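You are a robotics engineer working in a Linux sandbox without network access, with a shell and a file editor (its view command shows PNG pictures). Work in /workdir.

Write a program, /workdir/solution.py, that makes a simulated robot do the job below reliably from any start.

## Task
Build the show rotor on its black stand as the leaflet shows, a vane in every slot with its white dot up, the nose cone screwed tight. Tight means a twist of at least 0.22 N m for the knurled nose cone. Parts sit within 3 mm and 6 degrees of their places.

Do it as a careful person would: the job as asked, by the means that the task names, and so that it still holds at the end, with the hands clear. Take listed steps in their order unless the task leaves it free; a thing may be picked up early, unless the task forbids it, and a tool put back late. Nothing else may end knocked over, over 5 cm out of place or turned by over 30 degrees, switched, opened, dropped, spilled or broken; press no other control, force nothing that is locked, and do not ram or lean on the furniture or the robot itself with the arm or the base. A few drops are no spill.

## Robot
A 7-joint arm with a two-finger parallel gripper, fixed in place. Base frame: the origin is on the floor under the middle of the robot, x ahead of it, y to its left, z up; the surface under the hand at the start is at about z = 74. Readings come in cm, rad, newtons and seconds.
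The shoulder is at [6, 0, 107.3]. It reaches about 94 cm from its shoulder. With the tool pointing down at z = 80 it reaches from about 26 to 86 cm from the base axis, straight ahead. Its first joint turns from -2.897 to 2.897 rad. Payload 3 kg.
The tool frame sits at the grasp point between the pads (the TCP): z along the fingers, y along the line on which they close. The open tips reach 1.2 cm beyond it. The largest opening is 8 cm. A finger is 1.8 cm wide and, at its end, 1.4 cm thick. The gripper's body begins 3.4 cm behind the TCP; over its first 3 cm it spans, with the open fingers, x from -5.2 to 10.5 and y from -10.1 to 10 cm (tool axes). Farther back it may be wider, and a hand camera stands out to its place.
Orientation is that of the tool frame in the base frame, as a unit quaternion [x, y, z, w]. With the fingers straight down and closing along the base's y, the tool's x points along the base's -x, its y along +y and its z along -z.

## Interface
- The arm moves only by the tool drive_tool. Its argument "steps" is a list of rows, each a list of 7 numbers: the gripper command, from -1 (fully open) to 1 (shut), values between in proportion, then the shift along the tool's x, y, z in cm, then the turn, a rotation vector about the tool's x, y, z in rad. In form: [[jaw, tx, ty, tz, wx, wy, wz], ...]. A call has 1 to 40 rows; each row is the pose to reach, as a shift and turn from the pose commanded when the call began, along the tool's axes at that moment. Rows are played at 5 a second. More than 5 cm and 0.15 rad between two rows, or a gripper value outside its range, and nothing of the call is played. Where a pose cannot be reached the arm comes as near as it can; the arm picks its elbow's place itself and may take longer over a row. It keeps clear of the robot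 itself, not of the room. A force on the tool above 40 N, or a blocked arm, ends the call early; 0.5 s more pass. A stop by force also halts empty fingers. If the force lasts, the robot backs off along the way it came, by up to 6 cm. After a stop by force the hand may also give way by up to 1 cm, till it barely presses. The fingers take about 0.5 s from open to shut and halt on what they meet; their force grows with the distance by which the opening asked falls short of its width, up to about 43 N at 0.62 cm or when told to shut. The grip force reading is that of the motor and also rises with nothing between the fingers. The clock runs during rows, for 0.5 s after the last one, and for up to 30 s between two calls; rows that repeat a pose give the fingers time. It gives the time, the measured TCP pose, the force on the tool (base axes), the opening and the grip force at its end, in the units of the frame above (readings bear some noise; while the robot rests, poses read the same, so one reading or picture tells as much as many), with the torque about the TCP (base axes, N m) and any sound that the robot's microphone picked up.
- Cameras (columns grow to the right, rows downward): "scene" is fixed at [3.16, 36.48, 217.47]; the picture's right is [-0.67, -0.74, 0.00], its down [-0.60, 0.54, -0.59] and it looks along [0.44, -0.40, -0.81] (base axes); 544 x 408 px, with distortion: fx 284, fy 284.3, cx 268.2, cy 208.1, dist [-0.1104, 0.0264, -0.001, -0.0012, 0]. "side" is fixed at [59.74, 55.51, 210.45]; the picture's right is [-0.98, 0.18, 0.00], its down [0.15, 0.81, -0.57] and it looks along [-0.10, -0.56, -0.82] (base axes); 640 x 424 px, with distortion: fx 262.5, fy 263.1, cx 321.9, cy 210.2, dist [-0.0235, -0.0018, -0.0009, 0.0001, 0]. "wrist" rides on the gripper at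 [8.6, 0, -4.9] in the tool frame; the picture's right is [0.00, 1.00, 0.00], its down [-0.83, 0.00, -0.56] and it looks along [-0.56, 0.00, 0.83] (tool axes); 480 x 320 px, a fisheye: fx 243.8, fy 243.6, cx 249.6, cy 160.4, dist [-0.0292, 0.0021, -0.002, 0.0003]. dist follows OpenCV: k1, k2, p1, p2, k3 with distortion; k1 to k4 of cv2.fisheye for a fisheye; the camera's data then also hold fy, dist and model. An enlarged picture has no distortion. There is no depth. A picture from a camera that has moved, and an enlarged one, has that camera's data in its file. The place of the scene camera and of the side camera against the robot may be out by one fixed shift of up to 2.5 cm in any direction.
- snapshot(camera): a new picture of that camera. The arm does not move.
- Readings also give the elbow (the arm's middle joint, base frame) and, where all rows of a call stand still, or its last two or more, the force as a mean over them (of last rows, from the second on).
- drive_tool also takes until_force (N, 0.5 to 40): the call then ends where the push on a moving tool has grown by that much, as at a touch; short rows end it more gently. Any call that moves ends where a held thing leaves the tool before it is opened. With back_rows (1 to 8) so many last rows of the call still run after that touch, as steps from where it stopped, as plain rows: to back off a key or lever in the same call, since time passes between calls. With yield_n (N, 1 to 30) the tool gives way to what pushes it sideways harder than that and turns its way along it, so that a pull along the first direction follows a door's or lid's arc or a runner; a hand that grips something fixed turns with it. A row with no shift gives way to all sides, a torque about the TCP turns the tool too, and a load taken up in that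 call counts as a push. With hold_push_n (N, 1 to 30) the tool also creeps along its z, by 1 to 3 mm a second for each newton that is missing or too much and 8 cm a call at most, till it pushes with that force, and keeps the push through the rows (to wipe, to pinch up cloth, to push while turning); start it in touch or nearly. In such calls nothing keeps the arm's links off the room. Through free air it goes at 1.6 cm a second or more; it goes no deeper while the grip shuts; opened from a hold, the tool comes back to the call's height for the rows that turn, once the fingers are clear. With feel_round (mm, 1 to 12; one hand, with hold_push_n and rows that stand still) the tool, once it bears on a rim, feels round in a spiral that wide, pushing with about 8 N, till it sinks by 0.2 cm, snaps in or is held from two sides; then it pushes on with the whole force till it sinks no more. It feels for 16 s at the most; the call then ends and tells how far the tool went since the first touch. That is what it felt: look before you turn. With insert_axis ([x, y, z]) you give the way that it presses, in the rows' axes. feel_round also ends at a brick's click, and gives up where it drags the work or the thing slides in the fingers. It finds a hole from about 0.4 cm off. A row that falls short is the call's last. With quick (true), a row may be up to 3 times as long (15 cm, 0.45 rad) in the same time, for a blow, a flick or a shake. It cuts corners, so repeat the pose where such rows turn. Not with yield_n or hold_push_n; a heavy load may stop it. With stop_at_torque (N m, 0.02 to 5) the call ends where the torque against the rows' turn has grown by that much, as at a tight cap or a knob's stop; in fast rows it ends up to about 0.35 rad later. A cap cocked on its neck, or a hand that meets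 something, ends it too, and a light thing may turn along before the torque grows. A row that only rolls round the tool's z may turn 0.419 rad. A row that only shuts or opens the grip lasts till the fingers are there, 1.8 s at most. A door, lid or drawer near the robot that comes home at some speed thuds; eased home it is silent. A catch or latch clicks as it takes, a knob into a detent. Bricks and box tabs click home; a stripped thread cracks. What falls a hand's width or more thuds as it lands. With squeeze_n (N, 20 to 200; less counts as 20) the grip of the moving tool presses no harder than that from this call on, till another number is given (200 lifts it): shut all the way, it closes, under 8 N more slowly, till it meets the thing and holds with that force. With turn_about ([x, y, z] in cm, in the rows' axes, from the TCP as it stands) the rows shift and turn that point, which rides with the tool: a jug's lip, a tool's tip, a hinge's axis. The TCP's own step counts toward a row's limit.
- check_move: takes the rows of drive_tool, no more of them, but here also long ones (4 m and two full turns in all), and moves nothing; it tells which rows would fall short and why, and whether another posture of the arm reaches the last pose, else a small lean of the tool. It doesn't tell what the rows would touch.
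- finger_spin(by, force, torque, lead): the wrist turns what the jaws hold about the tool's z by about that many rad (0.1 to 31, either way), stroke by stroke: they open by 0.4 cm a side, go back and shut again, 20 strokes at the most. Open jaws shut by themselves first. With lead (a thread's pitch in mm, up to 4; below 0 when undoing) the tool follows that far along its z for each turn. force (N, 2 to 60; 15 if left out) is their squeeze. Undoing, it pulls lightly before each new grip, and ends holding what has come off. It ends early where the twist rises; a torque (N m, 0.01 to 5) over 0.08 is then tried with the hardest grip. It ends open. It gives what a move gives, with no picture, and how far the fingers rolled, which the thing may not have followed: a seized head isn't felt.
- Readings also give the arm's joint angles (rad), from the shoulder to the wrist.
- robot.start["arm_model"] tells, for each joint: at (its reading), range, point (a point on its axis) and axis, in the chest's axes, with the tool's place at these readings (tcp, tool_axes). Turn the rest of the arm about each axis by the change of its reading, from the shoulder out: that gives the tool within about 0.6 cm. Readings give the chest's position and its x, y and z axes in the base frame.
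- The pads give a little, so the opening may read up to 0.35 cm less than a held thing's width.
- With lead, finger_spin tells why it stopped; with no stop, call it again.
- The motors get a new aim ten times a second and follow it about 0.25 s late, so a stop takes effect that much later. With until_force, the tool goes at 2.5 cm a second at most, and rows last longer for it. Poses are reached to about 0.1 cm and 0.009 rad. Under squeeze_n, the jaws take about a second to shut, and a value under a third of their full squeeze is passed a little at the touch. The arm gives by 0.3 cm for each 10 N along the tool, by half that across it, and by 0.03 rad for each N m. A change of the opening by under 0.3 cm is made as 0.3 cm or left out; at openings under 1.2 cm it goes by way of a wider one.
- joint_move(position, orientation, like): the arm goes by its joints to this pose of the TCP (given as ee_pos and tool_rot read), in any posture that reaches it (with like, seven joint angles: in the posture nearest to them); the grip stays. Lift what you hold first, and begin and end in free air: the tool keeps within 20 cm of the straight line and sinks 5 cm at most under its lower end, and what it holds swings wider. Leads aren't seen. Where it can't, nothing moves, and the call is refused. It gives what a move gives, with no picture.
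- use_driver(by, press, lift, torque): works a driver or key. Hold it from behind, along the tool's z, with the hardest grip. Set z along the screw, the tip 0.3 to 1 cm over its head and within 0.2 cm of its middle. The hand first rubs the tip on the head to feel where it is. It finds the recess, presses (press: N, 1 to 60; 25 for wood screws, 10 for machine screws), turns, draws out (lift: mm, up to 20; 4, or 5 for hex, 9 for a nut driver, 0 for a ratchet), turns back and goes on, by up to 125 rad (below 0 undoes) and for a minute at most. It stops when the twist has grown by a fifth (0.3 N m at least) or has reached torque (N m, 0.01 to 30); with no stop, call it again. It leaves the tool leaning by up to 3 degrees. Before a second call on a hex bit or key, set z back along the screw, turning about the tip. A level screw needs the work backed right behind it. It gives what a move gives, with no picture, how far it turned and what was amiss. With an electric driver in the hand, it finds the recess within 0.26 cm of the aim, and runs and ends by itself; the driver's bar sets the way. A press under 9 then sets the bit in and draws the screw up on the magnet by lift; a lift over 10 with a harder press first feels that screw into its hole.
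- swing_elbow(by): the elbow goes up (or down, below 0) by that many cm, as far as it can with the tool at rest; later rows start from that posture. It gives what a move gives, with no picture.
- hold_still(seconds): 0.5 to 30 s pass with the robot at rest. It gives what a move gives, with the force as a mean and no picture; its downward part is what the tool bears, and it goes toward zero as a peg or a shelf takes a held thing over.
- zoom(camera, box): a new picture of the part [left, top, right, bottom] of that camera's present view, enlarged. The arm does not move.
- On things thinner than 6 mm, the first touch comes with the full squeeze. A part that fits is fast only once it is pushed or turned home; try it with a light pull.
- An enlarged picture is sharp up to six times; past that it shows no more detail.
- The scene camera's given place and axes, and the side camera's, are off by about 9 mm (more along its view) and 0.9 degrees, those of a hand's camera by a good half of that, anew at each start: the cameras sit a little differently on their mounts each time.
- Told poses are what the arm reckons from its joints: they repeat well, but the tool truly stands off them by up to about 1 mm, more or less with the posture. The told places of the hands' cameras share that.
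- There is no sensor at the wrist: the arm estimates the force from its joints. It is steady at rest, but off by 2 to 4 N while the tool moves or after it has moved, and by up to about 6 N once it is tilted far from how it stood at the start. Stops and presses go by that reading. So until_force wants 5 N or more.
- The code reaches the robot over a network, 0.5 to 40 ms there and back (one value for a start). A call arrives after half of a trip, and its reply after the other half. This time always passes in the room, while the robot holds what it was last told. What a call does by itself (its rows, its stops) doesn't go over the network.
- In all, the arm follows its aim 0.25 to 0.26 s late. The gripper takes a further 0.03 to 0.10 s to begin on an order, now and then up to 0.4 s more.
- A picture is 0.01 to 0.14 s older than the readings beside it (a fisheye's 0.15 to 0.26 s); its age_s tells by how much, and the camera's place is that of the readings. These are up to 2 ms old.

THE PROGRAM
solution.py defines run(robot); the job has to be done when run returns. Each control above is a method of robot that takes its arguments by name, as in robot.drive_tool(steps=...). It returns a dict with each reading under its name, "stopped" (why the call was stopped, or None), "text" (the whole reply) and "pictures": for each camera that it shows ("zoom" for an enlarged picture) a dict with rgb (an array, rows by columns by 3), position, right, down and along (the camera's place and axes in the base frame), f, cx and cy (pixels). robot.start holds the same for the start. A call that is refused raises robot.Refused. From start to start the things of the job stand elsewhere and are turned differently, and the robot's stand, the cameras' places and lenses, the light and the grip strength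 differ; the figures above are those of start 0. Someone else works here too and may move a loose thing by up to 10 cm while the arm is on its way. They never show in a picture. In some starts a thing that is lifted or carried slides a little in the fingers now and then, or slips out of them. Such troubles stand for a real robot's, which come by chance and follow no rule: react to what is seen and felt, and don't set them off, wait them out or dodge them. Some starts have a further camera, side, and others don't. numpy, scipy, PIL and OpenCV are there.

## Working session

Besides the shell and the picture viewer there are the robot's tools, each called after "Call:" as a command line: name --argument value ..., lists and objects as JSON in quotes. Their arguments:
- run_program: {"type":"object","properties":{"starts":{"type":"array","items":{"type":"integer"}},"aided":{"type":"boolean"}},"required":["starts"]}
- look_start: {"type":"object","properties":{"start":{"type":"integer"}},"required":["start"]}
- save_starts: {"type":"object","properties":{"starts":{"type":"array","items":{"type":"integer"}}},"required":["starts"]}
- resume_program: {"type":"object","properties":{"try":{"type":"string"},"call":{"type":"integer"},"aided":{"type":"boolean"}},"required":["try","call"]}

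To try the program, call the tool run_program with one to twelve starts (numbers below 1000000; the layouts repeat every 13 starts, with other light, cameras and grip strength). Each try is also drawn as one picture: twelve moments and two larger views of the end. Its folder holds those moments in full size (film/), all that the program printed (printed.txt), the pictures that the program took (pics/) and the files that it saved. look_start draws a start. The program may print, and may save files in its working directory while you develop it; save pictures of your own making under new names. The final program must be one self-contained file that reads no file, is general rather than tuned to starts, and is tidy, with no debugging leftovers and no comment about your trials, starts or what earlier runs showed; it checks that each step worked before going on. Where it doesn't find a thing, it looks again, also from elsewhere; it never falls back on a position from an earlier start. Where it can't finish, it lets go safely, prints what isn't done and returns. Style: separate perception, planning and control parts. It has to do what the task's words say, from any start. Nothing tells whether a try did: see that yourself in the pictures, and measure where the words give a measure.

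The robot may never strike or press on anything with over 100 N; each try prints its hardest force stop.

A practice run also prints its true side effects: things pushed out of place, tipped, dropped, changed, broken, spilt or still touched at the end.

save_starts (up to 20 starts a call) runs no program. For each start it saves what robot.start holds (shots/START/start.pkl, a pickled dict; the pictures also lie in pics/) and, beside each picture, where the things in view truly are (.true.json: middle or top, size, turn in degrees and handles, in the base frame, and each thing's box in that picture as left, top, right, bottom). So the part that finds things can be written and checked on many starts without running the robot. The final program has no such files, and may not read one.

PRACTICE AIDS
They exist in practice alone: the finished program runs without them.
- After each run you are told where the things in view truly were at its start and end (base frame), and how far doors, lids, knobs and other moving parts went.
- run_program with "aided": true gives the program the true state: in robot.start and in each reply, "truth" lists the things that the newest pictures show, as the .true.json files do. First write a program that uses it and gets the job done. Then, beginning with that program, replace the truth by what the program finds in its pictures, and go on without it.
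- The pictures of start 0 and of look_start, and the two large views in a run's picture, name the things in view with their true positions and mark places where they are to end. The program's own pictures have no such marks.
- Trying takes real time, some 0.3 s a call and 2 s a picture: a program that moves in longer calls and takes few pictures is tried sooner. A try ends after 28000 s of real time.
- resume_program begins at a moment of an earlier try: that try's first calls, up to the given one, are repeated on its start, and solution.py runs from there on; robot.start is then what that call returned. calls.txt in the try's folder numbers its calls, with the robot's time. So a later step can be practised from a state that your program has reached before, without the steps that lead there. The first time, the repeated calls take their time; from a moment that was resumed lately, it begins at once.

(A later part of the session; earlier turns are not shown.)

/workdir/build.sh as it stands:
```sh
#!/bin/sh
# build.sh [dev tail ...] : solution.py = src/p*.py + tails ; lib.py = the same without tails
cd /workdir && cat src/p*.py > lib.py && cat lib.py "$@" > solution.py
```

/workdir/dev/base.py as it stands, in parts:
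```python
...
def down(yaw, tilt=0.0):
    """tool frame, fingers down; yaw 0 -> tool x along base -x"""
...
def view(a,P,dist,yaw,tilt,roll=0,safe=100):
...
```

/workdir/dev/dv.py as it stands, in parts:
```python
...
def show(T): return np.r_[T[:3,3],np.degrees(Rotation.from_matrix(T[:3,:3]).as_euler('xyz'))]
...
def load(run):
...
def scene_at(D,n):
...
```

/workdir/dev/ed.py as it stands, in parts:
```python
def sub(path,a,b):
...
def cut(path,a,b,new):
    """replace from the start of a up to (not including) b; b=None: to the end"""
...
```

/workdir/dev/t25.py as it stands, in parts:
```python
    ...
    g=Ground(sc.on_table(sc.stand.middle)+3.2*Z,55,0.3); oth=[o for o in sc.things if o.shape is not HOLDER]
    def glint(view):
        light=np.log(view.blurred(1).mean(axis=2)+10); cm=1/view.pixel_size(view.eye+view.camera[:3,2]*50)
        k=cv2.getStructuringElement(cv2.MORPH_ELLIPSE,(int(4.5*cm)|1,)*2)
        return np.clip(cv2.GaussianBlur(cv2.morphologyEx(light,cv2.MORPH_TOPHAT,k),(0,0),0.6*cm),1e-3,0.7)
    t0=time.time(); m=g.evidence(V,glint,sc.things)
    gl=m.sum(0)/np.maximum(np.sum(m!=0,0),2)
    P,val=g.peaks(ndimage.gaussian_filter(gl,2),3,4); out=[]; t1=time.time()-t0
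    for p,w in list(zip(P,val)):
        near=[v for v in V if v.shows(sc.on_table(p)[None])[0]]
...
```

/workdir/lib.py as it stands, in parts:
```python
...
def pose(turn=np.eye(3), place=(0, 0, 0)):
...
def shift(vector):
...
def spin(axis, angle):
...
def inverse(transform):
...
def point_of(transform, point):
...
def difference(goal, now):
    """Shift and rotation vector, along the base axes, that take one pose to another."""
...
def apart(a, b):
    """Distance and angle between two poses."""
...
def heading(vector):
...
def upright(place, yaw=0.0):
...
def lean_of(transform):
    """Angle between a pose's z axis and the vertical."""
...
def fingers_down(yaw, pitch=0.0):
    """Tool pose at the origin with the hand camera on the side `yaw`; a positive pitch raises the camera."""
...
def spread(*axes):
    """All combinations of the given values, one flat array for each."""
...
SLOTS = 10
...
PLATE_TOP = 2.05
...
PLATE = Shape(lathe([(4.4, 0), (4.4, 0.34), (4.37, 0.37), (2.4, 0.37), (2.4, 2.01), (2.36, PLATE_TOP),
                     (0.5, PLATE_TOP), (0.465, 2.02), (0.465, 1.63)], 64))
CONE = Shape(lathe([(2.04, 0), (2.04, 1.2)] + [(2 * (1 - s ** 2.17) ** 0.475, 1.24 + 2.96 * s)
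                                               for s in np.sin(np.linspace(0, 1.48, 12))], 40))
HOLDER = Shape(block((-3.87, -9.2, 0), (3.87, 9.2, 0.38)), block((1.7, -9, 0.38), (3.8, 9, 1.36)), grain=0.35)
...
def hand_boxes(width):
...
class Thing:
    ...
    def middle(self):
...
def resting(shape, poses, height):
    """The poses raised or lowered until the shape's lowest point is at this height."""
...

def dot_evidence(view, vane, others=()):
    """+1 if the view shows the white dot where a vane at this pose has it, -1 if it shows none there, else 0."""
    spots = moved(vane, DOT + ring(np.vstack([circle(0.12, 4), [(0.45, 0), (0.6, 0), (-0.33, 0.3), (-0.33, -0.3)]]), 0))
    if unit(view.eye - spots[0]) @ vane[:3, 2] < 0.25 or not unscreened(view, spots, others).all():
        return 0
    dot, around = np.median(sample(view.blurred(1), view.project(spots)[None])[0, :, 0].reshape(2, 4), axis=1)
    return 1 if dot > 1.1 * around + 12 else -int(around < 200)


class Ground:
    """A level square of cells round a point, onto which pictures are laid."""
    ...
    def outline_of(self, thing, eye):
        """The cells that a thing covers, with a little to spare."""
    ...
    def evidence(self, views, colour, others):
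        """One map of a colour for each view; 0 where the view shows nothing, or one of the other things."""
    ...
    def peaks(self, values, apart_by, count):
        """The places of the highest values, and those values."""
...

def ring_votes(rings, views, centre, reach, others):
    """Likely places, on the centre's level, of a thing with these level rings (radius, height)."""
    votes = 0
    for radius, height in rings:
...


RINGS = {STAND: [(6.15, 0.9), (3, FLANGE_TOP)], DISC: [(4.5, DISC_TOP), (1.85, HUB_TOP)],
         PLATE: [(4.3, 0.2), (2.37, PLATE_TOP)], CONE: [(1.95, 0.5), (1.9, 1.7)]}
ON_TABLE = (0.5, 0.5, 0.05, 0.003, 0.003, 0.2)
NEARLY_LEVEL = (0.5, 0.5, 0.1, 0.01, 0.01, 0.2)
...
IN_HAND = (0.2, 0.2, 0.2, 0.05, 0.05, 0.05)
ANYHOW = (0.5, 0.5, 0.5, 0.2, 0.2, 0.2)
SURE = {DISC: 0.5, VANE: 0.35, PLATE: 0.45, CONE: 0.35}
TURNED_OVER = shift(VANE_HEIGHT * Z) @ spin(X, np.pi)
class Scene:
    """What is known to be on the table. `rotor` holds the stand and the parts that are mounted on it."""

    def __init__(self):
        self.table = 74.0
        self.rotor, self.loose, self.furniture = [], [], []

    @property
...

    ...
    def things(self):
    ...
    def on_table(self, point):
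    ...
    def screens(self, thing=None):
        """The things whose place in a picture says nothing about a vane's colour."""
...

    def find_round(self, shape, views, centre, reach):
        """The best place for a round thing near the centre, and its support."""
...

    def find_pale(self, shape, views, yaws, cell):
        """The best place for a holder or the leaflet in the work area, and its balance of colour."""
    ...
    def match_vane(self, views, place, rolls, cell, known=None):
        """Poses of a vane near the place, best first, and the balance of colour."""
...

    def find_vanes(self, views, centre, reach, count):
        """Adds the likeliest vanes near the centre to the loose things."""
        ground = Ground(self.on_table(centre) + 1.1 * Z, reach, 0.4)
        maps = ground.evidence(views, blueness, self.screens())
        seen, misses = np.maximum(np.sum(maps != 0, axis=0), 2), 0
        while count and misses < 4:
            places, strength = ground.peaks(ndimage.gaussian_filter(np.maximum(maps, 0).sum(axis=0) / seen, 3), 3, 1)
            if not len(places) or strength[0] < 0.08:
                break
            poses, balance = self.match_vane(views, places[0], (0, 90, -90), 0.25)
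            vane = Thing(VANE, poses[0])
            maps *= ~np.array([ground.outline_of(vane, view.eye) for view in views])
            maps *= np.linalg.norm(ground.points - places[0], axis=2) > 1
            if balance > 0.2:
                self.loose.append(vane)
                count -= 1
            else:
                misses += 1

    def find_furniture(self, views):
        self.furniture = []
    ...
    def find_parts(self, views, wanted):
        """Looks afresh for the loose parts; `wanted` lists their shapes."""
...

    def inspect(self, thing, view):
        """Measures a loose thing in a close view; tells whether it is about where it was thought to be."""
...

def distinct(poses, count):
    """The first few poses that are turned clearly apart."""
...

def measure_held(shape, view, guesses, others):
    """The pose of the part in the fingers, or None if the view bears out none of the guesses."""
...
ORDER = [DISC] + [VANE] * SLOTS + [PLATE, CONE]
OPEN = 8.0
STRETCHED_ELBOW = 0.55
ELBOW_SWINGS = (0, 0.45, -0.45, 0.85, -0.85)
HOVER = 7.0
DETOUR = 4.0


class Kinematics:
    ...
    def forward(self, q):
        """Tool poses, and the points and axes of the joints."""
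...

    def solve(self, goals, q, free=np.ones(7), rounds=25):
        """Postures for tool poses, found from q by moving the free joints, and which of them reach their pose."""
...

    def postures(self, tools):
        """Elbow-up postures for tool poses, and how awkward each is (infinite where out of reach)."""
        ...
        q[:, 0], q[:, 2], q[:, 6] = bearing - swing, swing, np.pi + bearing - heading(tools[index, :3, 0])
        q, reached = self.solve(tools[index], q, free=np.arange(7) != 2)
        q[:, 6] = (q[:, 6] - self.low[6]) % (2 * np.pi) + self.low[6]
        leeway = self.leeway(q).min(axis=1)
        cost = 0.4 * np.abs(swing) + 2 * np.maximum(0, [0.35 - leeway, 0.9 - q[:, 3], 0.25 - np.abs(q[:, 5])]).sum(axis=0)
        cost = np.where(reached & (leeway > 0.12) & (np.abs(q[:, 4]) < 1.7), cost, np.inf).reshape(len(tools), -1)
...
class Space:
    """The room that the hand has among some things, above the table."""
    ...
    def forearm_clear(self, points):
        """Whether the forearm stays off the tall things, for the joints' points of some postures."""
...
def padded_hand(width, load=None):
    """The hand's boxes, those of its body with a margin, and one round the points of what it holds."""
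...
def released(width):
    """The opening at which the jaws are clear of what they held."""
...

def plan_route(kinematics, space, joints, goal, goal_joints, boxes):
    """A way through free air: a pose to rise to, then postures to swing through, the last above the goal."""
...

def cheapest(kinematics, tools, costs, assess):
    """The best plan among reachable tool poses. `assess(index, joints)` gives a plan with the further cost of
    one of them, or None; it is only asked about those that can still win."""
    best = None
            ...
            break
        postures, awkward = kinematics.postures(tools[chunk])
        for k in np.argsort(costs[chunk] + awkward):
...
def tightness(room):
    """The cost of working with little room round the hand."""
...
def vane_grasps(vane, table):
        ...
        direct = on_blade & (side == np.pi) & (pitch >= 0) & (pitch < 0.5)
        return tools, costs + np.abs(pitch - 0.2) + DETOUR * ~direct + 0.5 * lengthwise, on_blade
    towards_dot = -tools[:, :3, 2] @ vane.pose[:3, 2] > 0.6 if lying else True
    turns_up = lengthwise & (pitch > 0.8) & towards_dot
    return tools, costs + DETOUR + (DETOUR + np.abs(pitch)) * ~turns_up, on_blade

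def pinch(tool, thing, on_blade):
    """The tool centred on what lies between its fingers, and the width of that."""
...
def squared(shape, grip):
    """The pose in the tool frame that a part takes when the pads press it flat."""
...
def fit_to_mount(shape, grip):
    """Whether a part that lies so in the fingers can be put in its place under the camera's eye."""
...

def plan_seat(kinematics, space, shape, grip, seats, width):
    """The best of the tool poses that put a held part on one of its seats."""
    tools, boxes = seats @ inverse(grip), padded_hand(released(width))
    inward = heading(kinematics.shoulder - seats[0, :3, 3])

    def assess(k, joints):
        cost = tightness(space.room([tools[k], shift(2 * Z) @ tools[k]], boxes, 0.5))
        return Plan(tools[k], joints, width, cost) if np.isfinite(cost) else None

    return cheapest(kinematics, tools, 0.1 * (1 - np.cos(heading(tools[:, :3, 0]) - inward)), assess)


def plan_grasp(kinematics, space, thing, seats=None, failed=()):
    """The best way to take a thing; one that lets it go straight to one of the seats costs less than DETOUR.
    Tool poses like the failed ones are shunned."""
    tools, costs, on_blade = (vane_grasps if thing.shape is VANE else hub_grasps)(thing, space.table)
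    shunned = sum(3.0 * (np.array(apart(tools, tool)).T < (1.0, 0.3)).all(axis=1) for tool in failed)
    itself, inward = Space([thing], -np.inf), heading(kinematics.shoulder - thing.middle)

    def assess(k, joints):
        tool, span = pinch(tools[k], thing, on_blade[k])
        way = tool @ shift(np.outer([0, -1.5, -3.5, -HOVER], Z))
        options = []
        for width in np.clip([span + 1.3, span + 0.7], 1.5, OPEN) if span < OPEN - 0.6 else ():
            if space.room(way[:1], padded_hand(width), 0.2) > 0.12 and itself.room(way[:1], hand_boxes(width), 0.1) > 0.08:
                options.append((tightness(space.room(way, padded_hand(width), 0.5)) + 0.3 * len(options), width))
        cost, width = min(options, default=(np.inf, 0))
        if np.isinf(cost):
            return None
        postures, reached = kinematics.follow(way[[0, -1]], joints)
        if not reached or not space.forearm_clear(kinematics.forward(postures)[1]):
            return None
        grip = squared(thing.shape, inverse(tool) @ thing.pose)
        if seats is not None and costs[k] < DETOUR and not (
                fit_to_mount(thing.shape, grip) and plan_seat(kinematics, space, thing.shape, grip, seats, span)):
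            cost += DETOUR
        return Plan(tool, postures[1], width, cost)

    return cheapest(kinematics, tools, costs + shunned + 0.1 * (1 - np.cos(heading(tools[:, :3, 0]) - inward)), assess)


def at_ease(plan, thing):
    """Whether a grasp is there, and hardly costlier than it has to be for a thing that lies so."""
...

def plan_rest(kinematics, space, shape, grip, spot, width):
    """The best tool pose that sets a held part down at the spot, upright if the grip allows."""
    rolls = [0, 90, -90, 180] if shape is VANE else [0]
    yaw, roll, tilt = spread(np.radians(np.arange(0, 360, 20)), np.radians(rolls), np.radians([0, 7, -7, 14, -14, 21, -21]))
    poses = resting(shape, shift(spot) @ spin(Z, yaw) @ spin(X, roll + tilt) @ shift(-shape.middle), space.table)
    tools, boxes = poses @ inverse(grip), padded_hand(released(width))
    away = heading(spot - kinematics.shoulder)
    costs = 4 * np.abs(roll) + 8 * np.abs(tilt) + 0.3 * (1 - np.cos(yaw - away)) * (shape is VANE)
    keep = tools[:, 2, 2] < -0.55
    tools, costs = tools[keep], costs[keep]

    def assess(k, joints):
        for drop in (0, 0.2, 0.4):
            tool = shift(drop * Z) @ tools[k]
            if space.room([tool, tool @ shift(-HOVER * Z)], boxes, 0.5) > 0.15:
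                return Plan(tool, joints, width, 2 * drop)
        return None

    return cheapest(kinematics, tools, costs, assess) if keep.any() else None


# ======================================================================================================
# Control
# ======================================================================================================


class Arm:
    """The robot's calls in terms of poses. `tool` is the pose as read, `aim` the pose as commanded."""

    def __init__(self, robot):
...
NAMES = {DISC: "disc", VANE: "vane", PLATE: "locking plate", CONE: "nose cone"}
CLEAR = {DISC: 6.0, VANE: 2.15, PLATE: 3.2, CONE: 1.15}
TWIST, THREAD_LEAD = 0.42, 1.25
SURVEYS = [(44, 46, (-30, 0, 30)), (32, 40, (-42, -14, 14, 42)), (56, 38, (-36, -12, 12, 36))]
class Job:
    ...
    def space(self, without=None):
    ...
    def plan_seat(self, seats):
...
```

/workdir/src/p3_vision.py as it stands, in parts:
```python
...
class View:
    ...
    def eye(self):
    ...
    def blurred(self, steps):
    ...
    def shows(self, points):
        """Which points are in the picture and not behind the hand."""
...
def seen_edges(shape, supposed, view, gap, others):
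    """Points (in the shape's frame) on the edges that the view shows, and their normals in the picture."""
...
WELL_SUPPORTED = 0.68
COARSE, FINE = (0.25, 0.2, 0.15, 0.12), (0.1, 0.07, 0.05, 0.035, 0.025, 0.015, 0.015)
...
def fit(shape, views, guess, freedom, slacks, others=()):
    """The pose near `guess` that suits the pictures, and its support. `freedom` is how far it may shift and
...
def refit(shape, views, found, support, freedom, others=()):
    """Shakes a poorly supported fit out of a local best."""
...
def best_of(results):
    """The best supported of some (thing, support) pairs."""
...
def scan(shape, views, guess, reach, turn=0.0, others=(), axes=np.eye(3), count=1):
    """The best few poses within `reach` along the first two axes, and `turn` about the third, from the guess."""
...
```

View /workdir/v.png

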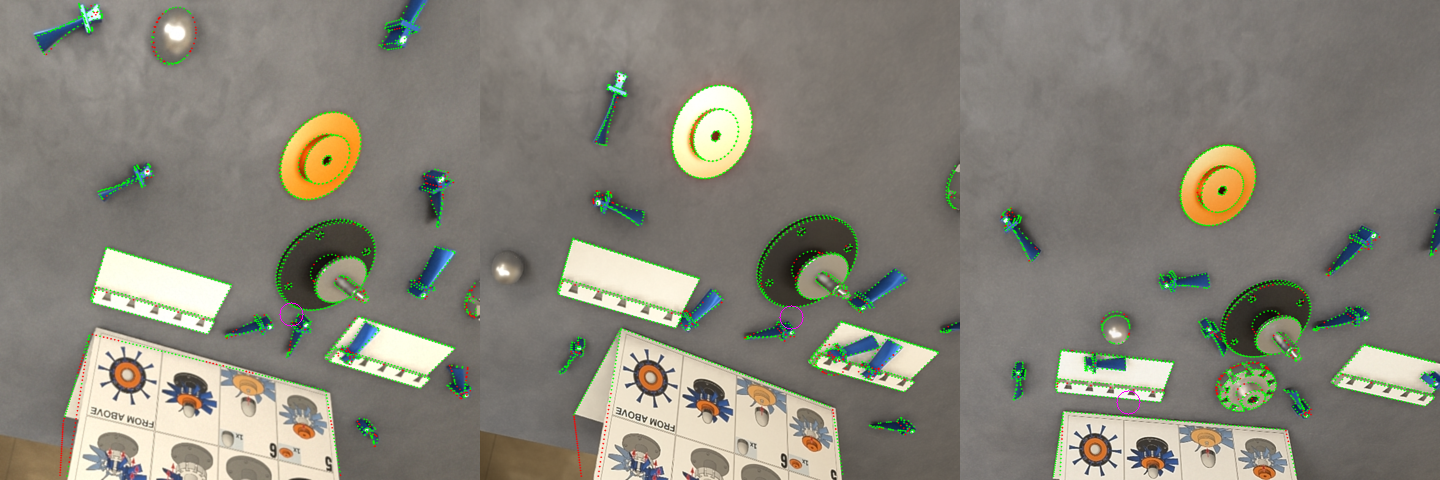

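```bash
cd /workdir && PYTHONPATH=dev python3 - <<'EOF'
from ed import *
sub('p4','''def dot_evidence(''','''def glint(view):
    """How much brighter than their surroundings and than the table small spots are, like the cone's highlight."""
    light, cm = np.log(view.blurred(1).mean(axis=2) + 10), view.focal / 50
    around = cv2.morphologyEx(light, cv2.MORPH_OPEN, cv2.getStructuringElement(cv2.MORPH_ELLIPSE, [int(4.5 * cm) | 1] * 2))
    return np.clip(cv2.GaussianBlur(light - np.maximum(around, np.median(light)), (0, 0), 0.6 * cm), 1e-3, 0.7)


def dot_evidence(''')
sub('p4','''def ring_votes(rings, views, centre, reach, others):
    """Likely places, on the centre's level, of a thing with these level rings (radius, height)."""''','''def glints(views, centre, reach, others):
    """Likely places of the cone, on the centre's level, and how bright its highlight is at each."""
    ground = Ground(centre + 3.2 * Z, reach, 0.3)
    maps = ground.evidence(views, glint, others)
    places, brightness = ground.peaks(ndimage.gaussian_filter(mean_seen(maps), 2), 3, 5)
    return places - 3.2 * Z, brightness


def mean_seen(maps):
    """The mean of some maps of evidence over those that show each cell."""
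    return np.maximum(maps, 0).sum(axis=0) / np.maximum(np.sum(maps != 0, axis=0), 2)


def ring_votes(rings, views, centre, reach, others):
    """Likely places, on the centre's level, of a thing with these level rings (radius, height)."""''')
sub('p4','''         PLATE: [(4.3, 0.2), (2.37, PLATE_TOP)], CONE: [(1.95, 0.5), (1.9, 1.7)]}''','''         PLATE: [(4.3, 0.2), (2.37, PLATE_TOP)]}''')
sub('p4','SURE = {DISC: 0.5, VANE: 0.35, PLATE: 0.45, CONE: 0.35}','SURE = {DISC: 0.5, VANE: 0.5, PLATE: 0.45, CONE: 0.4}')
sub('p4','''    """What is known to be on the table. `rotor` holds the stand and the parts that are mounted on it."""
''','''    """What is known to be on the table. `rotor` holds the stand and the parts that are mounted on it; `doubts`
    holds the places where a close look did not show what was expected."""
''')
sub('p4','''        self.rotor, self.loose, self.furniture = [], [], []
''','''        self.rotor, self.loose, self.furniture, self.doubts = [], [], [], []
''')
cut('p4','    def find_round(','    def find_pale(','''    def doubt(self, thing):
        return 0.15 * sum(np.linalg.norm((place - thing.middle)[:2]) < 2.5 for place in self.doubts)

    def find_round(self, shape, views, centre, reach):
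        """The best place for a round thing near the centre, and its support."""
        others, best = [other for other in self.things if other.shape is not HOLDER], (None, 0)
        if shape is CONE:
            places, merits = glints(views, self.on_table(centre), reach, self.things)
        else:
            places, merits = ring_votes(RINGS[shape], views, self.on_table(centre), reach, others), np.zeros(5)
        for place, merit in zip(places, merits):
            near = [view for view in views if view.shows(place[None])[0]]
            for guess in scan(shape, near, upright(place), 1.2, np.pi / SLOTS * (shape is DISC), count=2) if near else ():
                found, support = fit(shape, near, guess, ON_TABLE, COARSE, others)
                thing = Thing(shape, found)
                best = best_of([best, (thing, support + merit - self.doubt(thing))])
        return best

''')
cut('p4','    def find_vanes(','    def find_furniture(','''    def find_vanes(self, views, centre, reach, count):
        """Adds the likeliest vanes near the centre to the loose things."""
        ground, balances = Ground(self.on_table(centre) + 1.1 * Z, reach, 0.4), {}
        maps = ground.evidence(views, blueness, self.screens())
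        while sum(balance > 0.3 for balance in balances.values()) < count and len(balances) < count + 4:
            places, strength = ground.peaks(ndimage.gaussian_filter(mean_seen(maps), 3), 3, 1)
            if not len(places) or strength[0] < 0.06:
                break
            poses, balance = self.match_vane(views, places[0], (0, 25, -25, 90, -90), 0.25)
            vane = Thing(VANE, poses[0])
            maps *= ~np.array([ground.outline_of(vane, view.eye) for view in views])
            maps *= np.linalg.norm(ground.points - places[0], axis=2) > 1
            self.loose.append(vane)
            balances[vane] = balance - 2 * self.doubt(vane)
        for rank, vane in enumerate(sorted(balances, key=balances.get, reverse=True)):
            if rank >= count or balances[vane] < -0.2:
                self.loose.remove(vane)

''')
cut('p4','    def inspect(self, thing, view):','def distinct(','''    def guesses(self, thing, view, others):
        """Poses that a loose thing may have in a close view, the likeliest first."""
        shape = thing.shape
        turn = {VANE: 0.2, DISC: np.pi / SLOTS}.get(shape, 0)
        yield from scan(shape, [view], thing.pose, 1.2, turn, others, count=1 if shape is VANE else 3)
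        if shape is VANE:
            poses, balance = self.match_vane([view], thing.middle, np.arange(-75, 91, 15), 0.15, thing)
            for guess in distinct(poses, 3 * (balance > 0.3)):
                yield from (scan(VANE, [view], turned, 0.4, 0.1, others)[0] for turned in (guess, guess @ TURNED_OVER))
        else:
            yield from scan(shape, [view], thing.pose, 0.6, turn, others, count=3)

    def inspect(self, thing, view):
        """Measures a loose thing in a close view; tells whether it is about where it was thought to be."""
        others, freedom = self.near(thing, 8), ANYHOW if thing.shape is VANE else NEARLY_LEVEL
        found, support = identify(thing.shape, view, self.guesses(thing, view, others), freedom, others)
        if support < SURE[thing.shape]:
            return False
        if thing.shape is DISC:
            found, _ = best_of([fit(DISC, [view], found @ spin(Z, 2 * np.pi * k / SLOTS), freedom, FINE[-2:], others)
                                for k in range(SLOTS // 2)])
        thing.pose, thing.measured = found, True
        return True


''')
cut('p4','def measure_held(',None,'''def identify(shape, view, guesses, freedom, others, best=(None, 0)):
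    """The pose that the view bears out best, found from the guesses, and its support. A vane's dot decides
    which way up it is."""
    for guess in guesses:
        if best[1] > WELL_SUPPORTED:
            break
        best = best_of([fit(shape, [view], guess, freedom, COARSE + FINE, others), best])
    found, support = refit(shape, [view], *best, freedom, others)
    if shape is VANE and dot_evidence(view, found @ TURNED_OVER, others) > dot_evidence(view, found, others):
        return fit(VANE, [view], found @ TURNED_OVER, IN_HAND, FINE, others)
    return found, support


def mostly_hidden(shape, supposed, view, others):
    return len(seen_edges(shape, supposed, view, 0.2, others)[0]) < 0.35 * len(seen_edges(shape, supposed, view, 0.2, ())[0])


def measure_held(shape, view, expected, others):
    """The pose of the part in the fingers, or None if the view does not show it there. It may be at one of the
    expected poses, or have slid and turned between the pads."""
    def guesses():
        pads = view.tool[:3, [2, 0, 1]].T
        for guess in expected:
            yield from scan(shape, [view], guess, 0.8, 0.2, others, pads)
            yield from scan(shape, [view], guess, 0.6, 0.25 * (shape is not CONE), others)
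        for angle in (0, 0.35, -0.35, 0.7, -0.7, 1.1, -1.1):
            turned = view.tool @ spin(Y, angle) @ inverse(view.tool) @ expected[0]
            yield from scan(shape, [view], shift(-0.5 * Z) @ turned, 1.5, 0.2, others, pads)

    if mostly_hidden(shape, expected[0], view, others):
        return expected[0]
    found, support = identify(shape, view, guesses(), ANYHOW, others,
                              fit(shape, [view], expected[0], IN_HAND, COARSE[2:] + FINE, others))
    return found if support > SURE[shape] else None


def sits_on(seat, shape, view, others):
    """The pose of a mounted part if the view shows it on its seat, else None. A vane hangs a little."""
    guess = seat @ shift(1.7 * X) @ spin(Y, 0.1 * (shape is VANE)) @ shift(-1.7 * X)
    found, support = identify(shape, view, (), IN_HAND, others, fit(shape, [view], guess, IN_HAND, COARSE[2:] + FINE, others))
    distance = np.linalg.norm(point_of(found, shape.middle) - point_of(guess, shape.middle))
    return found if support > SURE[shape] and distance < 0.4 and lean_of(found) < 0.3 else None
''')
EOF
./build.sh && cat > dev/t27.py <<'EOF'
from dv import *
import json,glob
for s in map(int,sys.argv[1:]):
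    D,L=load(f'014_start{s}'); T=json.load(open(glob.glob(f'/workdir/shots/{s}/pics/*scene*.true.json')[0])); T=T if isinstance(T,list) else T.get('things',T)
    V=[L[n] for n in range(2,6)]; n=int(open(f'runs/014_start{s}/dev.txt').read().split('survey #')[1].split()[0])+1; sc=scene_at(D,n)
    t0=time.time(); sc.find_parts(V,ORDER); C=np.array([t['centre'] for t in T]); out=[]
    for t in sc.loose:
        d=np.linalg.norm(C[:,:2]-t.middle[:2],axis=1); k=d.argmin(); out.append(NAMES[t.shape][0]+'%.1f'%d[k]+('' if NAMES[t.shape] in T[k]['name'] else '!'+T[k]['name']))
    print(s,len(sc.loose),*out,'%.1fs'%(time.time()-t0))
EOF
(python3 dev/t27.py 1 2 3 4 5 6 > /tmp/a &  python3 dev/t27.py 7 8 9 10 11 12 > /tmp/b; wait; cat /tmp/a /tmp/b)
```

```text
1 13 v0.0 v0.2 v0.0 v0.1 v0.2 v0.2 v0.1 v0.3 v0.2 v0.1 p0.1 d0.1 c0.1 8.3s
2 13 v0.2 v0.1 v0.2 v0.3 v0.1 v0.1 v0.2 v0.3 v0.2 v0.1 p0.1 d0.1 c0.6 8.0s
3 13 v0.1 v0.3 v0.1 v0.2 v0.2 v0.2 v0.0 v0.1 v0.1 v0.2 p0.1 d0.1 c0.1 8.1s
4 13 v0.5 v0.6 v0.4 v0.2 v0.3 v0.5 v0.4 v0.5 v0.4 v0.4 p0.3 d0.3 c0.5 7.8s
5 13 v0.1 v0.1 v0.1 v0.1 v0.1 v0.1 v0.2 v0.3 v0.1 v0.2 p0.1 d0.1 c0.3 8.5s
6 13 v0.2 v0.1 v0.2 v0.2 v0.0 v0.2 v0.1 v0.1 v0.1 v0.1 p0.1 d0.1 c0.1 9.3s
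7 13 v0.0 v0.3 v0.1 v0.0 v0.2 v0.4 v0.2 v0.1 v0.1 v0.2 p0.1 d0.1 c0.1 8.9s
8 13 v0.4 v0.3 v0.2 v0.2 v0.0 v0.1 v0.1 v0.1 v0.2 v0.0 p0.0 d0.1 c0.2 8.9s
9 13 v0.1 v0.1 v0.1 v0.1 v0.2 v0.2 v0.3 v0.2 v0.1 v0.1 p0.1 d0.0 c0.0 10.0s
10 13 v0.3 v0.1 v0.0 v0.2 v0.2 v0.2 v0.0 v0.4 v0.1 v0.1 p0.1 d0.0 c0.2 9.1s
11 13 v0.1 v0.0 v0.1 v0.3 v0.1 v0.2 v0.1 v0.1 v0.1 v0.1 p0.2 d0.2 c0.5 9.0s
12 13 v0.1 v0.1 v0.0 v0.3 v0.2 v0.1 v0.1 v0.2 v0.1 v0.1 p0.1 d0.1 c0.1 8.6s
```

```bash
cd /workdir && PYTHONPATH=dev python3 - <<'EOF'
from ed import *
sub('p5','''HOVER = 7.0
''','''HOVER = 7.0
CLEAR = {DISC: 6.0, VANE: 2.15, PLATE: 3.2, CONE: 1.15}
''')
sub('p7','''CLEAR = {DISC: 6.0, VANE: 2.15, PLATE: 3.2, CONE: 1.15}
''','')
cut('p5','    def solve(','    def postures(','''    def solve(self, goals, q, rounds=25):
        """Postures for tool poses, found from q with the elbow swung as it is there, and which reach their pose."""
        q = np.array(np.broadcast_to(q, (len(goals), 7)))
        todo, reached = np.arange(len(q)), np.zeros(len(q), bool)
        for _ in range(rounds):
            tool, points, axes = self.forward(q[todo])
            error = difference(goals[todo], tool) / [30, 30, 30, 1, 1, 1]
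            jacobian = np.concatenate([np.cross(axes, tool[:, None, :3, 3] - points) / 30, axes], axis=2)
            jacobian[:, 2] = 0
            gram = jacobian.transpose(0, 2, 1) @ jacobian + 1e-3 * np.eye(6)
            step = (jacobian @ np.linalg.solve(gram, error[..., None]))[..., 0]
            q[todo] += step / np.maximum(1, np.abs(step).max(axis=1, keepdims=True) / 0.4)
            q[:, 3] = np.maximum(q[:, 3], STRETCHED_ELBOW)
            reached[todo] = np.abs(error).max(axis=1) < 1e-3
            todo = np.flatnonzero(~reached)
            if not len(todo):
                break
        return q, reached

    def leeway(self, q):
        return np.minimum(q - self.low, self.high - q).min(axis=-1)

    def follow(self, goals, q):
        """Postures for tool poses close to that of q, and whether the arm gets to all of them."""
        postures, reached = self.solve(np.asarray(goals), q)
        return postures, reached.all() and self.leeway(postures).min() > 0.04 and np.abs(postures - q).max() < 1.3

    def raised(self, q, height):
        """The postures changed so that the tool is at least about this high, as far as the joints allow."""
        tools = self.forward(q)[0]
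        rise = height - tools[:, 2, 3]
        higher = self.solve(shift(np.outer(rise, Z)) @ tools, q)[0]
        return np.where(rise[:, None] > 1, np.clip(higher, self.low + 0.08, self.high - 0.08), q)

''')
sub('p5','q, reached = self.solve(tools[index], q, free=np.arange(7) != 2)','q, reached = self.solve(tools[index], q)')
sub('p5','leeway = self.leeway(q).min(axis=1)\n','leeway = self.leeway(q)\n')
cut('p5','def plan_route(','def cheapest(','''def plan_route(kinematics, space, start, goal, boxes):
    """The postures to swing through from one posture to another: up, across as low as is free, and down."""
    def room(first, last):
        tools, points, _ = kinematics.forward(np.linspace(first, last, 4 + int(10 * np.abs(last - first).max())))
        return space.room(tools, boxes) if space.forearm_clear(points) else -np.inf

    ends = np.array([start, goal])
    allowed = [min(0.3, space.room([tool], boxes) - 0.15) for tool in kinematics.forward(ends)[0]]
    for needed in (1.2, 0.4):
        for height in space.table + np.array([0, 13, 17, 23, 32, 42]):
            first, last = kinematics.raised(ends, height)
            if room(first, last) > needed and room(start, first) > allowed[0] and room(last, goal) > allowed[1]:
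                legs = 1 + int(np.abs(last - first)[:2].max() / 1.2)
                stops = np.vstack([start, np.linspace(first, last, legs + 1), goal])
                return stops[1:][np.abs(np.diff(stops, axis=0)).max(axis=1) > 1e-3]
    return None


@dataclass
class Plan:
    """A pose for the tool, the pose from which it comes with the arm's posture there, and the jaws' opening."""
    tool: np.ndarray
    hover: np.ndarray
    joints: np.ndarray
    width: float
    cost: float


''')
sub('p5','''def cheapest(kinematics, tools, costs, assess):
    """The best plan among reachable tool poses. `assess(index, joints)` gives a plan with the further cost of
    one of them, or None; it is only asked about those that can still win."""''','''def cheapest(kinematics, hovers, costs, assess):
    """The best plan among some whose hover poses are given. `assess(index, joints)` gives one of the plans with
    its further cost, or None; it is only asked about those that are in reach and can still win."""''')
sub('p5','postures, awkward = kinematics.postures(tools[chunk])','postures, awkward = kinematics.postures(hovers[chunk])')
sub('p5','''        return tools, costs + np.abs(pitch - 0.2) + DETOUR * ~direct + 0.5 * lengthwise, on_blade
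    towards_dot = -tools[:, :3, 2] @ vane.pose[:3, 2] > 0.6 if lying else True
    turns_up = lengthwise & (pitch > 0.8) & towards_dot
    return tools, costs + DETOUR + (DETOUR + np.abs(pitch)) * ~turns_up, on_blade''','''        return tools, costs + np.abs(pitch - 0.2) + 0.6 * (pitch == 0) + DETOUR * ~direct + 0.5 * lengthwise, on_blade
    from_dot_side = -tools[:, :3, 2] @ vane.pose[:3, 2] > 0.3 if lying else True
    turns_up = lengthwise & ((pitch > 0.8) | (pitch < -0.4)) & from_dot_side
    return tools, costs + DETOUR + (DETOUR + np.abs(pitch)) * ~turns_up, on_blade''')
cut('p5','def plan_seat(','def at_ease(','''def plan_seat(kinematics, space, shape, grip, seats, width):
    """The best of the tool poses that put a held part on one of its seats."""
    tools, boxes = seats @ inverse(grip), padded_hand(released(width))
    hovers, inward = shift((CLEAR[shape] + 2.5) * Z) @ tools, heading(kinematics.shoulder - seats[0, :3, 3])

    def assess(k, joints):
        cost = tightness(space.room([tools[k], shift(2 * Z) @ tools[k]], boxes, 0.5))
        if np.isfinite(cost) and kinematics.follow(tools[[k]], joints)[1]:
            return Plan(tools[k], hovers[k], joints, width, cost)
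        return None

    return cheapest(kinematics, hovers, 0.1 * (1 - np.cos(heading(tools[:, :3, 0]) - inward)), assess)


def plan_grasp(kinematics, space, thing, seats=None, failed=(), like=None):
    """The best way to take a thing; one that lets it go straight to one of the seats costs less than DETOUR.
    Tool poses like the failed ones are shunned, and those turned like a given one preferred."""
    tools, costs, on_blade = (vane_grasps if thing.shape is VANE else hub_grasps)(thing, space.table)
    itself, inward = Space([thing], -np.inf), heading(kinematics.shoulder - thing.middle)
    bias = 0.1 * (1 - np.cos(heading(tools[:, :3, 0]) - inward)) + (0 if like is None else apart(tools, like)[1] > 0.45)
    bias += sum(3.0 * (np.array(apart(tools, tool)).T < (1.0, 0.3)).all(axis=1) for tool in failed)

    def assess(k, joints):
        tool, span = pinch(tools[k], thing, on_blade[k])
        way = tool @ shift(np.outer([0, -1.5, -3.5, -HOVER], Z))
        options = []
        for width in np.clip([span + 1.3, span + 0.7], 1.5, OPEN) if span < OPEN - 0.6 else ():
            if space.room(way[:1], padded_hand(width), 0.2) > 0.12 and itself.room(way[:1], hand_boxes(width), 0.1) > 0.08:
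                options.append((tightness(space.room(way, padded_hand(width), 0.5)) + 0.3 * len(options), width))
        cost, width = min(options, default=(np.inf, 0))
        if np.isinf(cost):
            return None
        postures, reached = kinematics.follow([way[-1], tool], joints)
        if not reached or not space.forearm_clear(kinematics.forward(postures)[1]):
            return None
        grip = squared(thing.shape, inverse(tool) @ thing.pose)
        if seats is not None and costs[k] < DETOUR and not (
                fit_to_mount(thing.shape, grip) and plan_seat(kinematics, space, thing.shape, grip, seats, span)):
            cost += DETOUR
        return Plan(tool, way[-1], postures[0], width, cost)

    return cheapest(kinematics, tools @ shift(-HOVER * Z), costs + bias, assess)


''')
cut('p5','def plan_rest(',None,'''def plan_rest(kinematics, space, shape, grip, spot, width):
    """The best tool pose that sets a held part down at the spot: upright if the grip allows, or tilted so little
    that it rights itself; else on another side, and at worst just as it hangs from the fingers."""
    rolls = [0, 90, -90, 180] if shape is VANE else [0]
    yaws = np.radians(np.arange(0, 360, 20))
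    yaw, roll, tilt = spread(yaws, np.radians(rolls), np.radians([0, 7, -7, 14, -14, 21, -21]))
    turns = np.concatenate([spin(Z, yaw) @ spin(X, roll + tilt), fingers_down(yaws) @ pose(grip[:3, :3])])
    tools = resting(shape, shift(spot) @ turns @ shift(-shape.middle), space.table) @ inverse(grip)
    costs = 4 * np.abs(roll) + 8 * np.abs(tilt) + 0.3 * (1 - np.cos(yaw - heading(spot - kinematics.shoulder)))
    costs, boxes = np.r_[costs, np.full(len(yaws), 20)], padded_hand(released(width))
    hovers, usable = shift(4 * Z) @ tools, np.flatnonzero(tools[:, 2, 2] < -0.55)

    def hard_to_take(k):
        if k >= len(yaw):
            return False
        settled = resting(shape, shift(spot) @ spin(Z, yaw[k]) @ spin(X, roll[k]) @ shift(-shape.middle), space.table)
        again = plan_grasp(kinematics, space, Thing(shape, settled))
        return again is None or again.cost > 1.5 + DETOUR * (roll[k] != 0)

    def assess(index, joints):
        k = usable[index]
        for drop in (0, 0.2, 0.4, 0.8, 1.5):
            tool = shift(drop * Z) @ tools[k]
            if space.room([tool, tool @ shift(-HOVER * Z)], boxes, 0.5) > 0.15 and kinematics.follow([tool], joints)[1]:
                return Plan(tool, hovers[k], joints, width, 2 * drop + 6 * (drop > 0.5) + 2 * hard_to_take(k))
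        return None

    return cheapest(kinematics, hovers[usable], costs[usable], assess)
''')
EOF
./build.sh && cat > dev/t28.py <<'EOF'
from dv import *
# in-hand measurements on the problem pictures
for run,n,prev in (('014_start11',41,40),('014_start5',85,None),('014_start7',33,32),('014_start7',34,32),('014_start5',111,110),('014_start5',112,110),('014_start11',86,84),('014_start8',105,104),('014_start6',40,39)):
    D,L=load(run); sc=scene_at(D,n); v=L[n]
    if prev is None: exp=[f for f in D['fits'] if f[1]==[n]][0][2]
    else:
        T=max([f for f in D['fits'] if f[1]==[prev] and f[0]=='vane'],key=lambda f:f[4])[3]; exp=v.tool@inverse(L[prev].tool)@T
    sc.held.pose=exp; t0=time.time(); oth=sc.near(sc.held,6); f=measure_held(VANE,v,[exp],oth)
    print(run,n,show(inverse(exp)@v.tool@spin(X,np.pi)),None if f is None else (show(inverse(f)@v.tool@spin(X,np.pi)),round(fit(VANE,[v],f,IN_HAND,FINE[-1:],oth)[1],2)),'%.1fs'%(time.time()-t0))
EOF
python3 dev/t28.py
```

```text
014_start11 41 [   2.94    -0.032    1.589   -5.643   -9.811 -179.892] (array([   3.1  ,   -0.081,    2.152,   -9.27 ,  -25.289, -176.591]), np.float64(0.74)) 0.6s
014_start5 85 [  2.804   0.13    1.607  -4.572   1.353 179.892] (array([   2.877,    0.025,    1.553,   -5.242,   -9.707, -178.994]), np.float64(0.69)) 0.3s
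014_start7 33 [  2.691  -0.006   1.458  -4.079   1.444 178.493] (array([  2.691,  -0.006,   1.458,  -4.079,   1.444, 178.493]), np.float64(0.24)) 0.0s
014_start7 34 [  2.691  -0.006   1.458  -4.079   1.444 178.493] (array([  2.706,  -0.013,   1.456,  -4.191,   1.894, 178.358]), np.float64(0.66)) 3.1s
014_start5 111 [  2.703  -0.091   2.288  -5.965   3.777 177.649] (array([  2.703,  -0.091,   2.288,  -5.965,   3.777, 177.649]), np.float64(0.45)) 0.0s
014_start5 112 [  2.703  -0.091   2.288  -5.965   3.777 177.649] (array([  2.687,  -0.097,   2.297,  -5.835,   3.825, 177.528]), np.float64(0.78)) 0.2s
014_start11 86 [   3.573    0.27     1.507   -7.086   10.219 -172.891] None 2.7s
014_start8 105 [  2.569  -0.095   2.349  -4.669   3.714 177.453] (array([  2.569,  -0.095,   2.349,  -4.669,   3.714, 177.453]), np.float64(0.48)) 0.0s
014_start6 40 [  3.049  -0.088   2.001  -7.105   4.43  178.647] (array([  3.049,  -0.088,   2.001,  -7.105,   4.43 , 178.647]), np.float64(0.0)) 0.0s
```

```bash
cd /workdir && for r in 011_start0 014_start7 014_start8; do tail -16 runs/$r/dev.txt | grep -E "MOUNTED 1[23]|screw|grip|line " | tail -9 | cut -c1-150; echo; done
```

```text
[447]  #83 grip -0.05 -0.01 1.78 -0.1 0.0 -166.9 w 4.75 sup 0.80 z 11.35
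[451]  #84 grip -0.05 -0.01 1.77 -0.1 0.1 -166.8 w 4.75 sup 0.80 z 7.86
[455]  #85 MOUNTED 12 off [-0.01  0.07  0.16 -0.    0.   -0.02] sup 0.81
[469]  #87 grip -0.03 -0.03 1.57 0.0 -25.2 42.0 w 3.85 sup 0.80 z 7.06
[493]  #89 grip 0.01 0.00 1.50 0.1 0.2 165.1 w 3.87 sup 0.69 z 7.05
[498]  #90 grip 0.02 0.00 1.50 0.1 0.2 165.8 w 3.87 sup 0.74 z 11.29
[500]   line stopped in row 4: the force on the tool changed by as much as was asked; the commanded pose now lies on the row's line, as far along as t
[500]  #91 grip 0.00 0.00 1.52 0.2 0.4 165.9 w 3.87 sup 0.74 z 10.59
[642]  #92 MOUNTED 13 off [ 0.04 -0.01  0.16 -0.01 -0.02  0.  ] sup 0.78

[717]  #118 grip -0.05 0.06 1.46 -0.3 -0.5 134.2 w 3.95 sup 0.56>0.57(15) z 7.09
[723]  #119 grip -0.04 0.05 1.47 -0.4 0.2 134.4 w 3.95 sup 0.68>0.68(14) z 11.36
[727]   line stopped in row 6: the force on the tool changed by off [-0.    0.01  0.91 -0.   -0.   -0.  ] F [0.2 0.3 1.2] T [0.2, -0.01, -0.09] q [-0.
[727]  #120 grip -0.06 0.07 1.49 -0.5 0.6 134.6 w 3.95 sup 0.68 z 10.57
[790]   screw None rolled 18.151 z 85.84 []
[849]   screw None rolled 15.708 z 85.61 []
[921]   screw the twist at the wrist rose to the torque asked for rolled 9.669 z 86.28 []
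[934]   screw the twist at the wrist rose to the torque asked for rolled 0.384 z 86.3 []
[937]  #121 MOUNTED 13 0.03 -0.07 0.18 -1.0 -0.8 0.5 sup 0.68>0.68(13)

[598]  #118 grip 0.02 -0.02 1.44 -0.1 -0.1 166.8 w 3.92 sup 0.78 z 7.09
[602]  #119 grip 0.03 -0.02 1.45 -0.1 0.3 167.1 w 3.92 sup 0.81 z 11.35
[604]   line stopped in row 6: the force on the tool changed by off [ 0.03  0.04  0.92 -0.   -0.   -0.  ] F [ 0.6 -1.4  0.2] T [0.17, 0.13, 0.08] q [ 
[604]  #120 grip 0.02 -0.01 1.47 -0.0 0.7 167.4 w 3.92 sup 0.80 z 10.54
[670]   screw None rolled 17.453 z 85.9 []
[733]   screw None rolled 15.708 z 85.64 []
[757]   screw the twist at the wrist rose to the torque asked for rolled 0.716 z 85.62 []
[773]   screw the twist at the wrist rose to the torque asked for rolled 0.908 z 85.61 []
[776]  #121 MOUNTED 13 0.01 0.04 0.13 0.7 -0.6 0.4 sup 0.83
```

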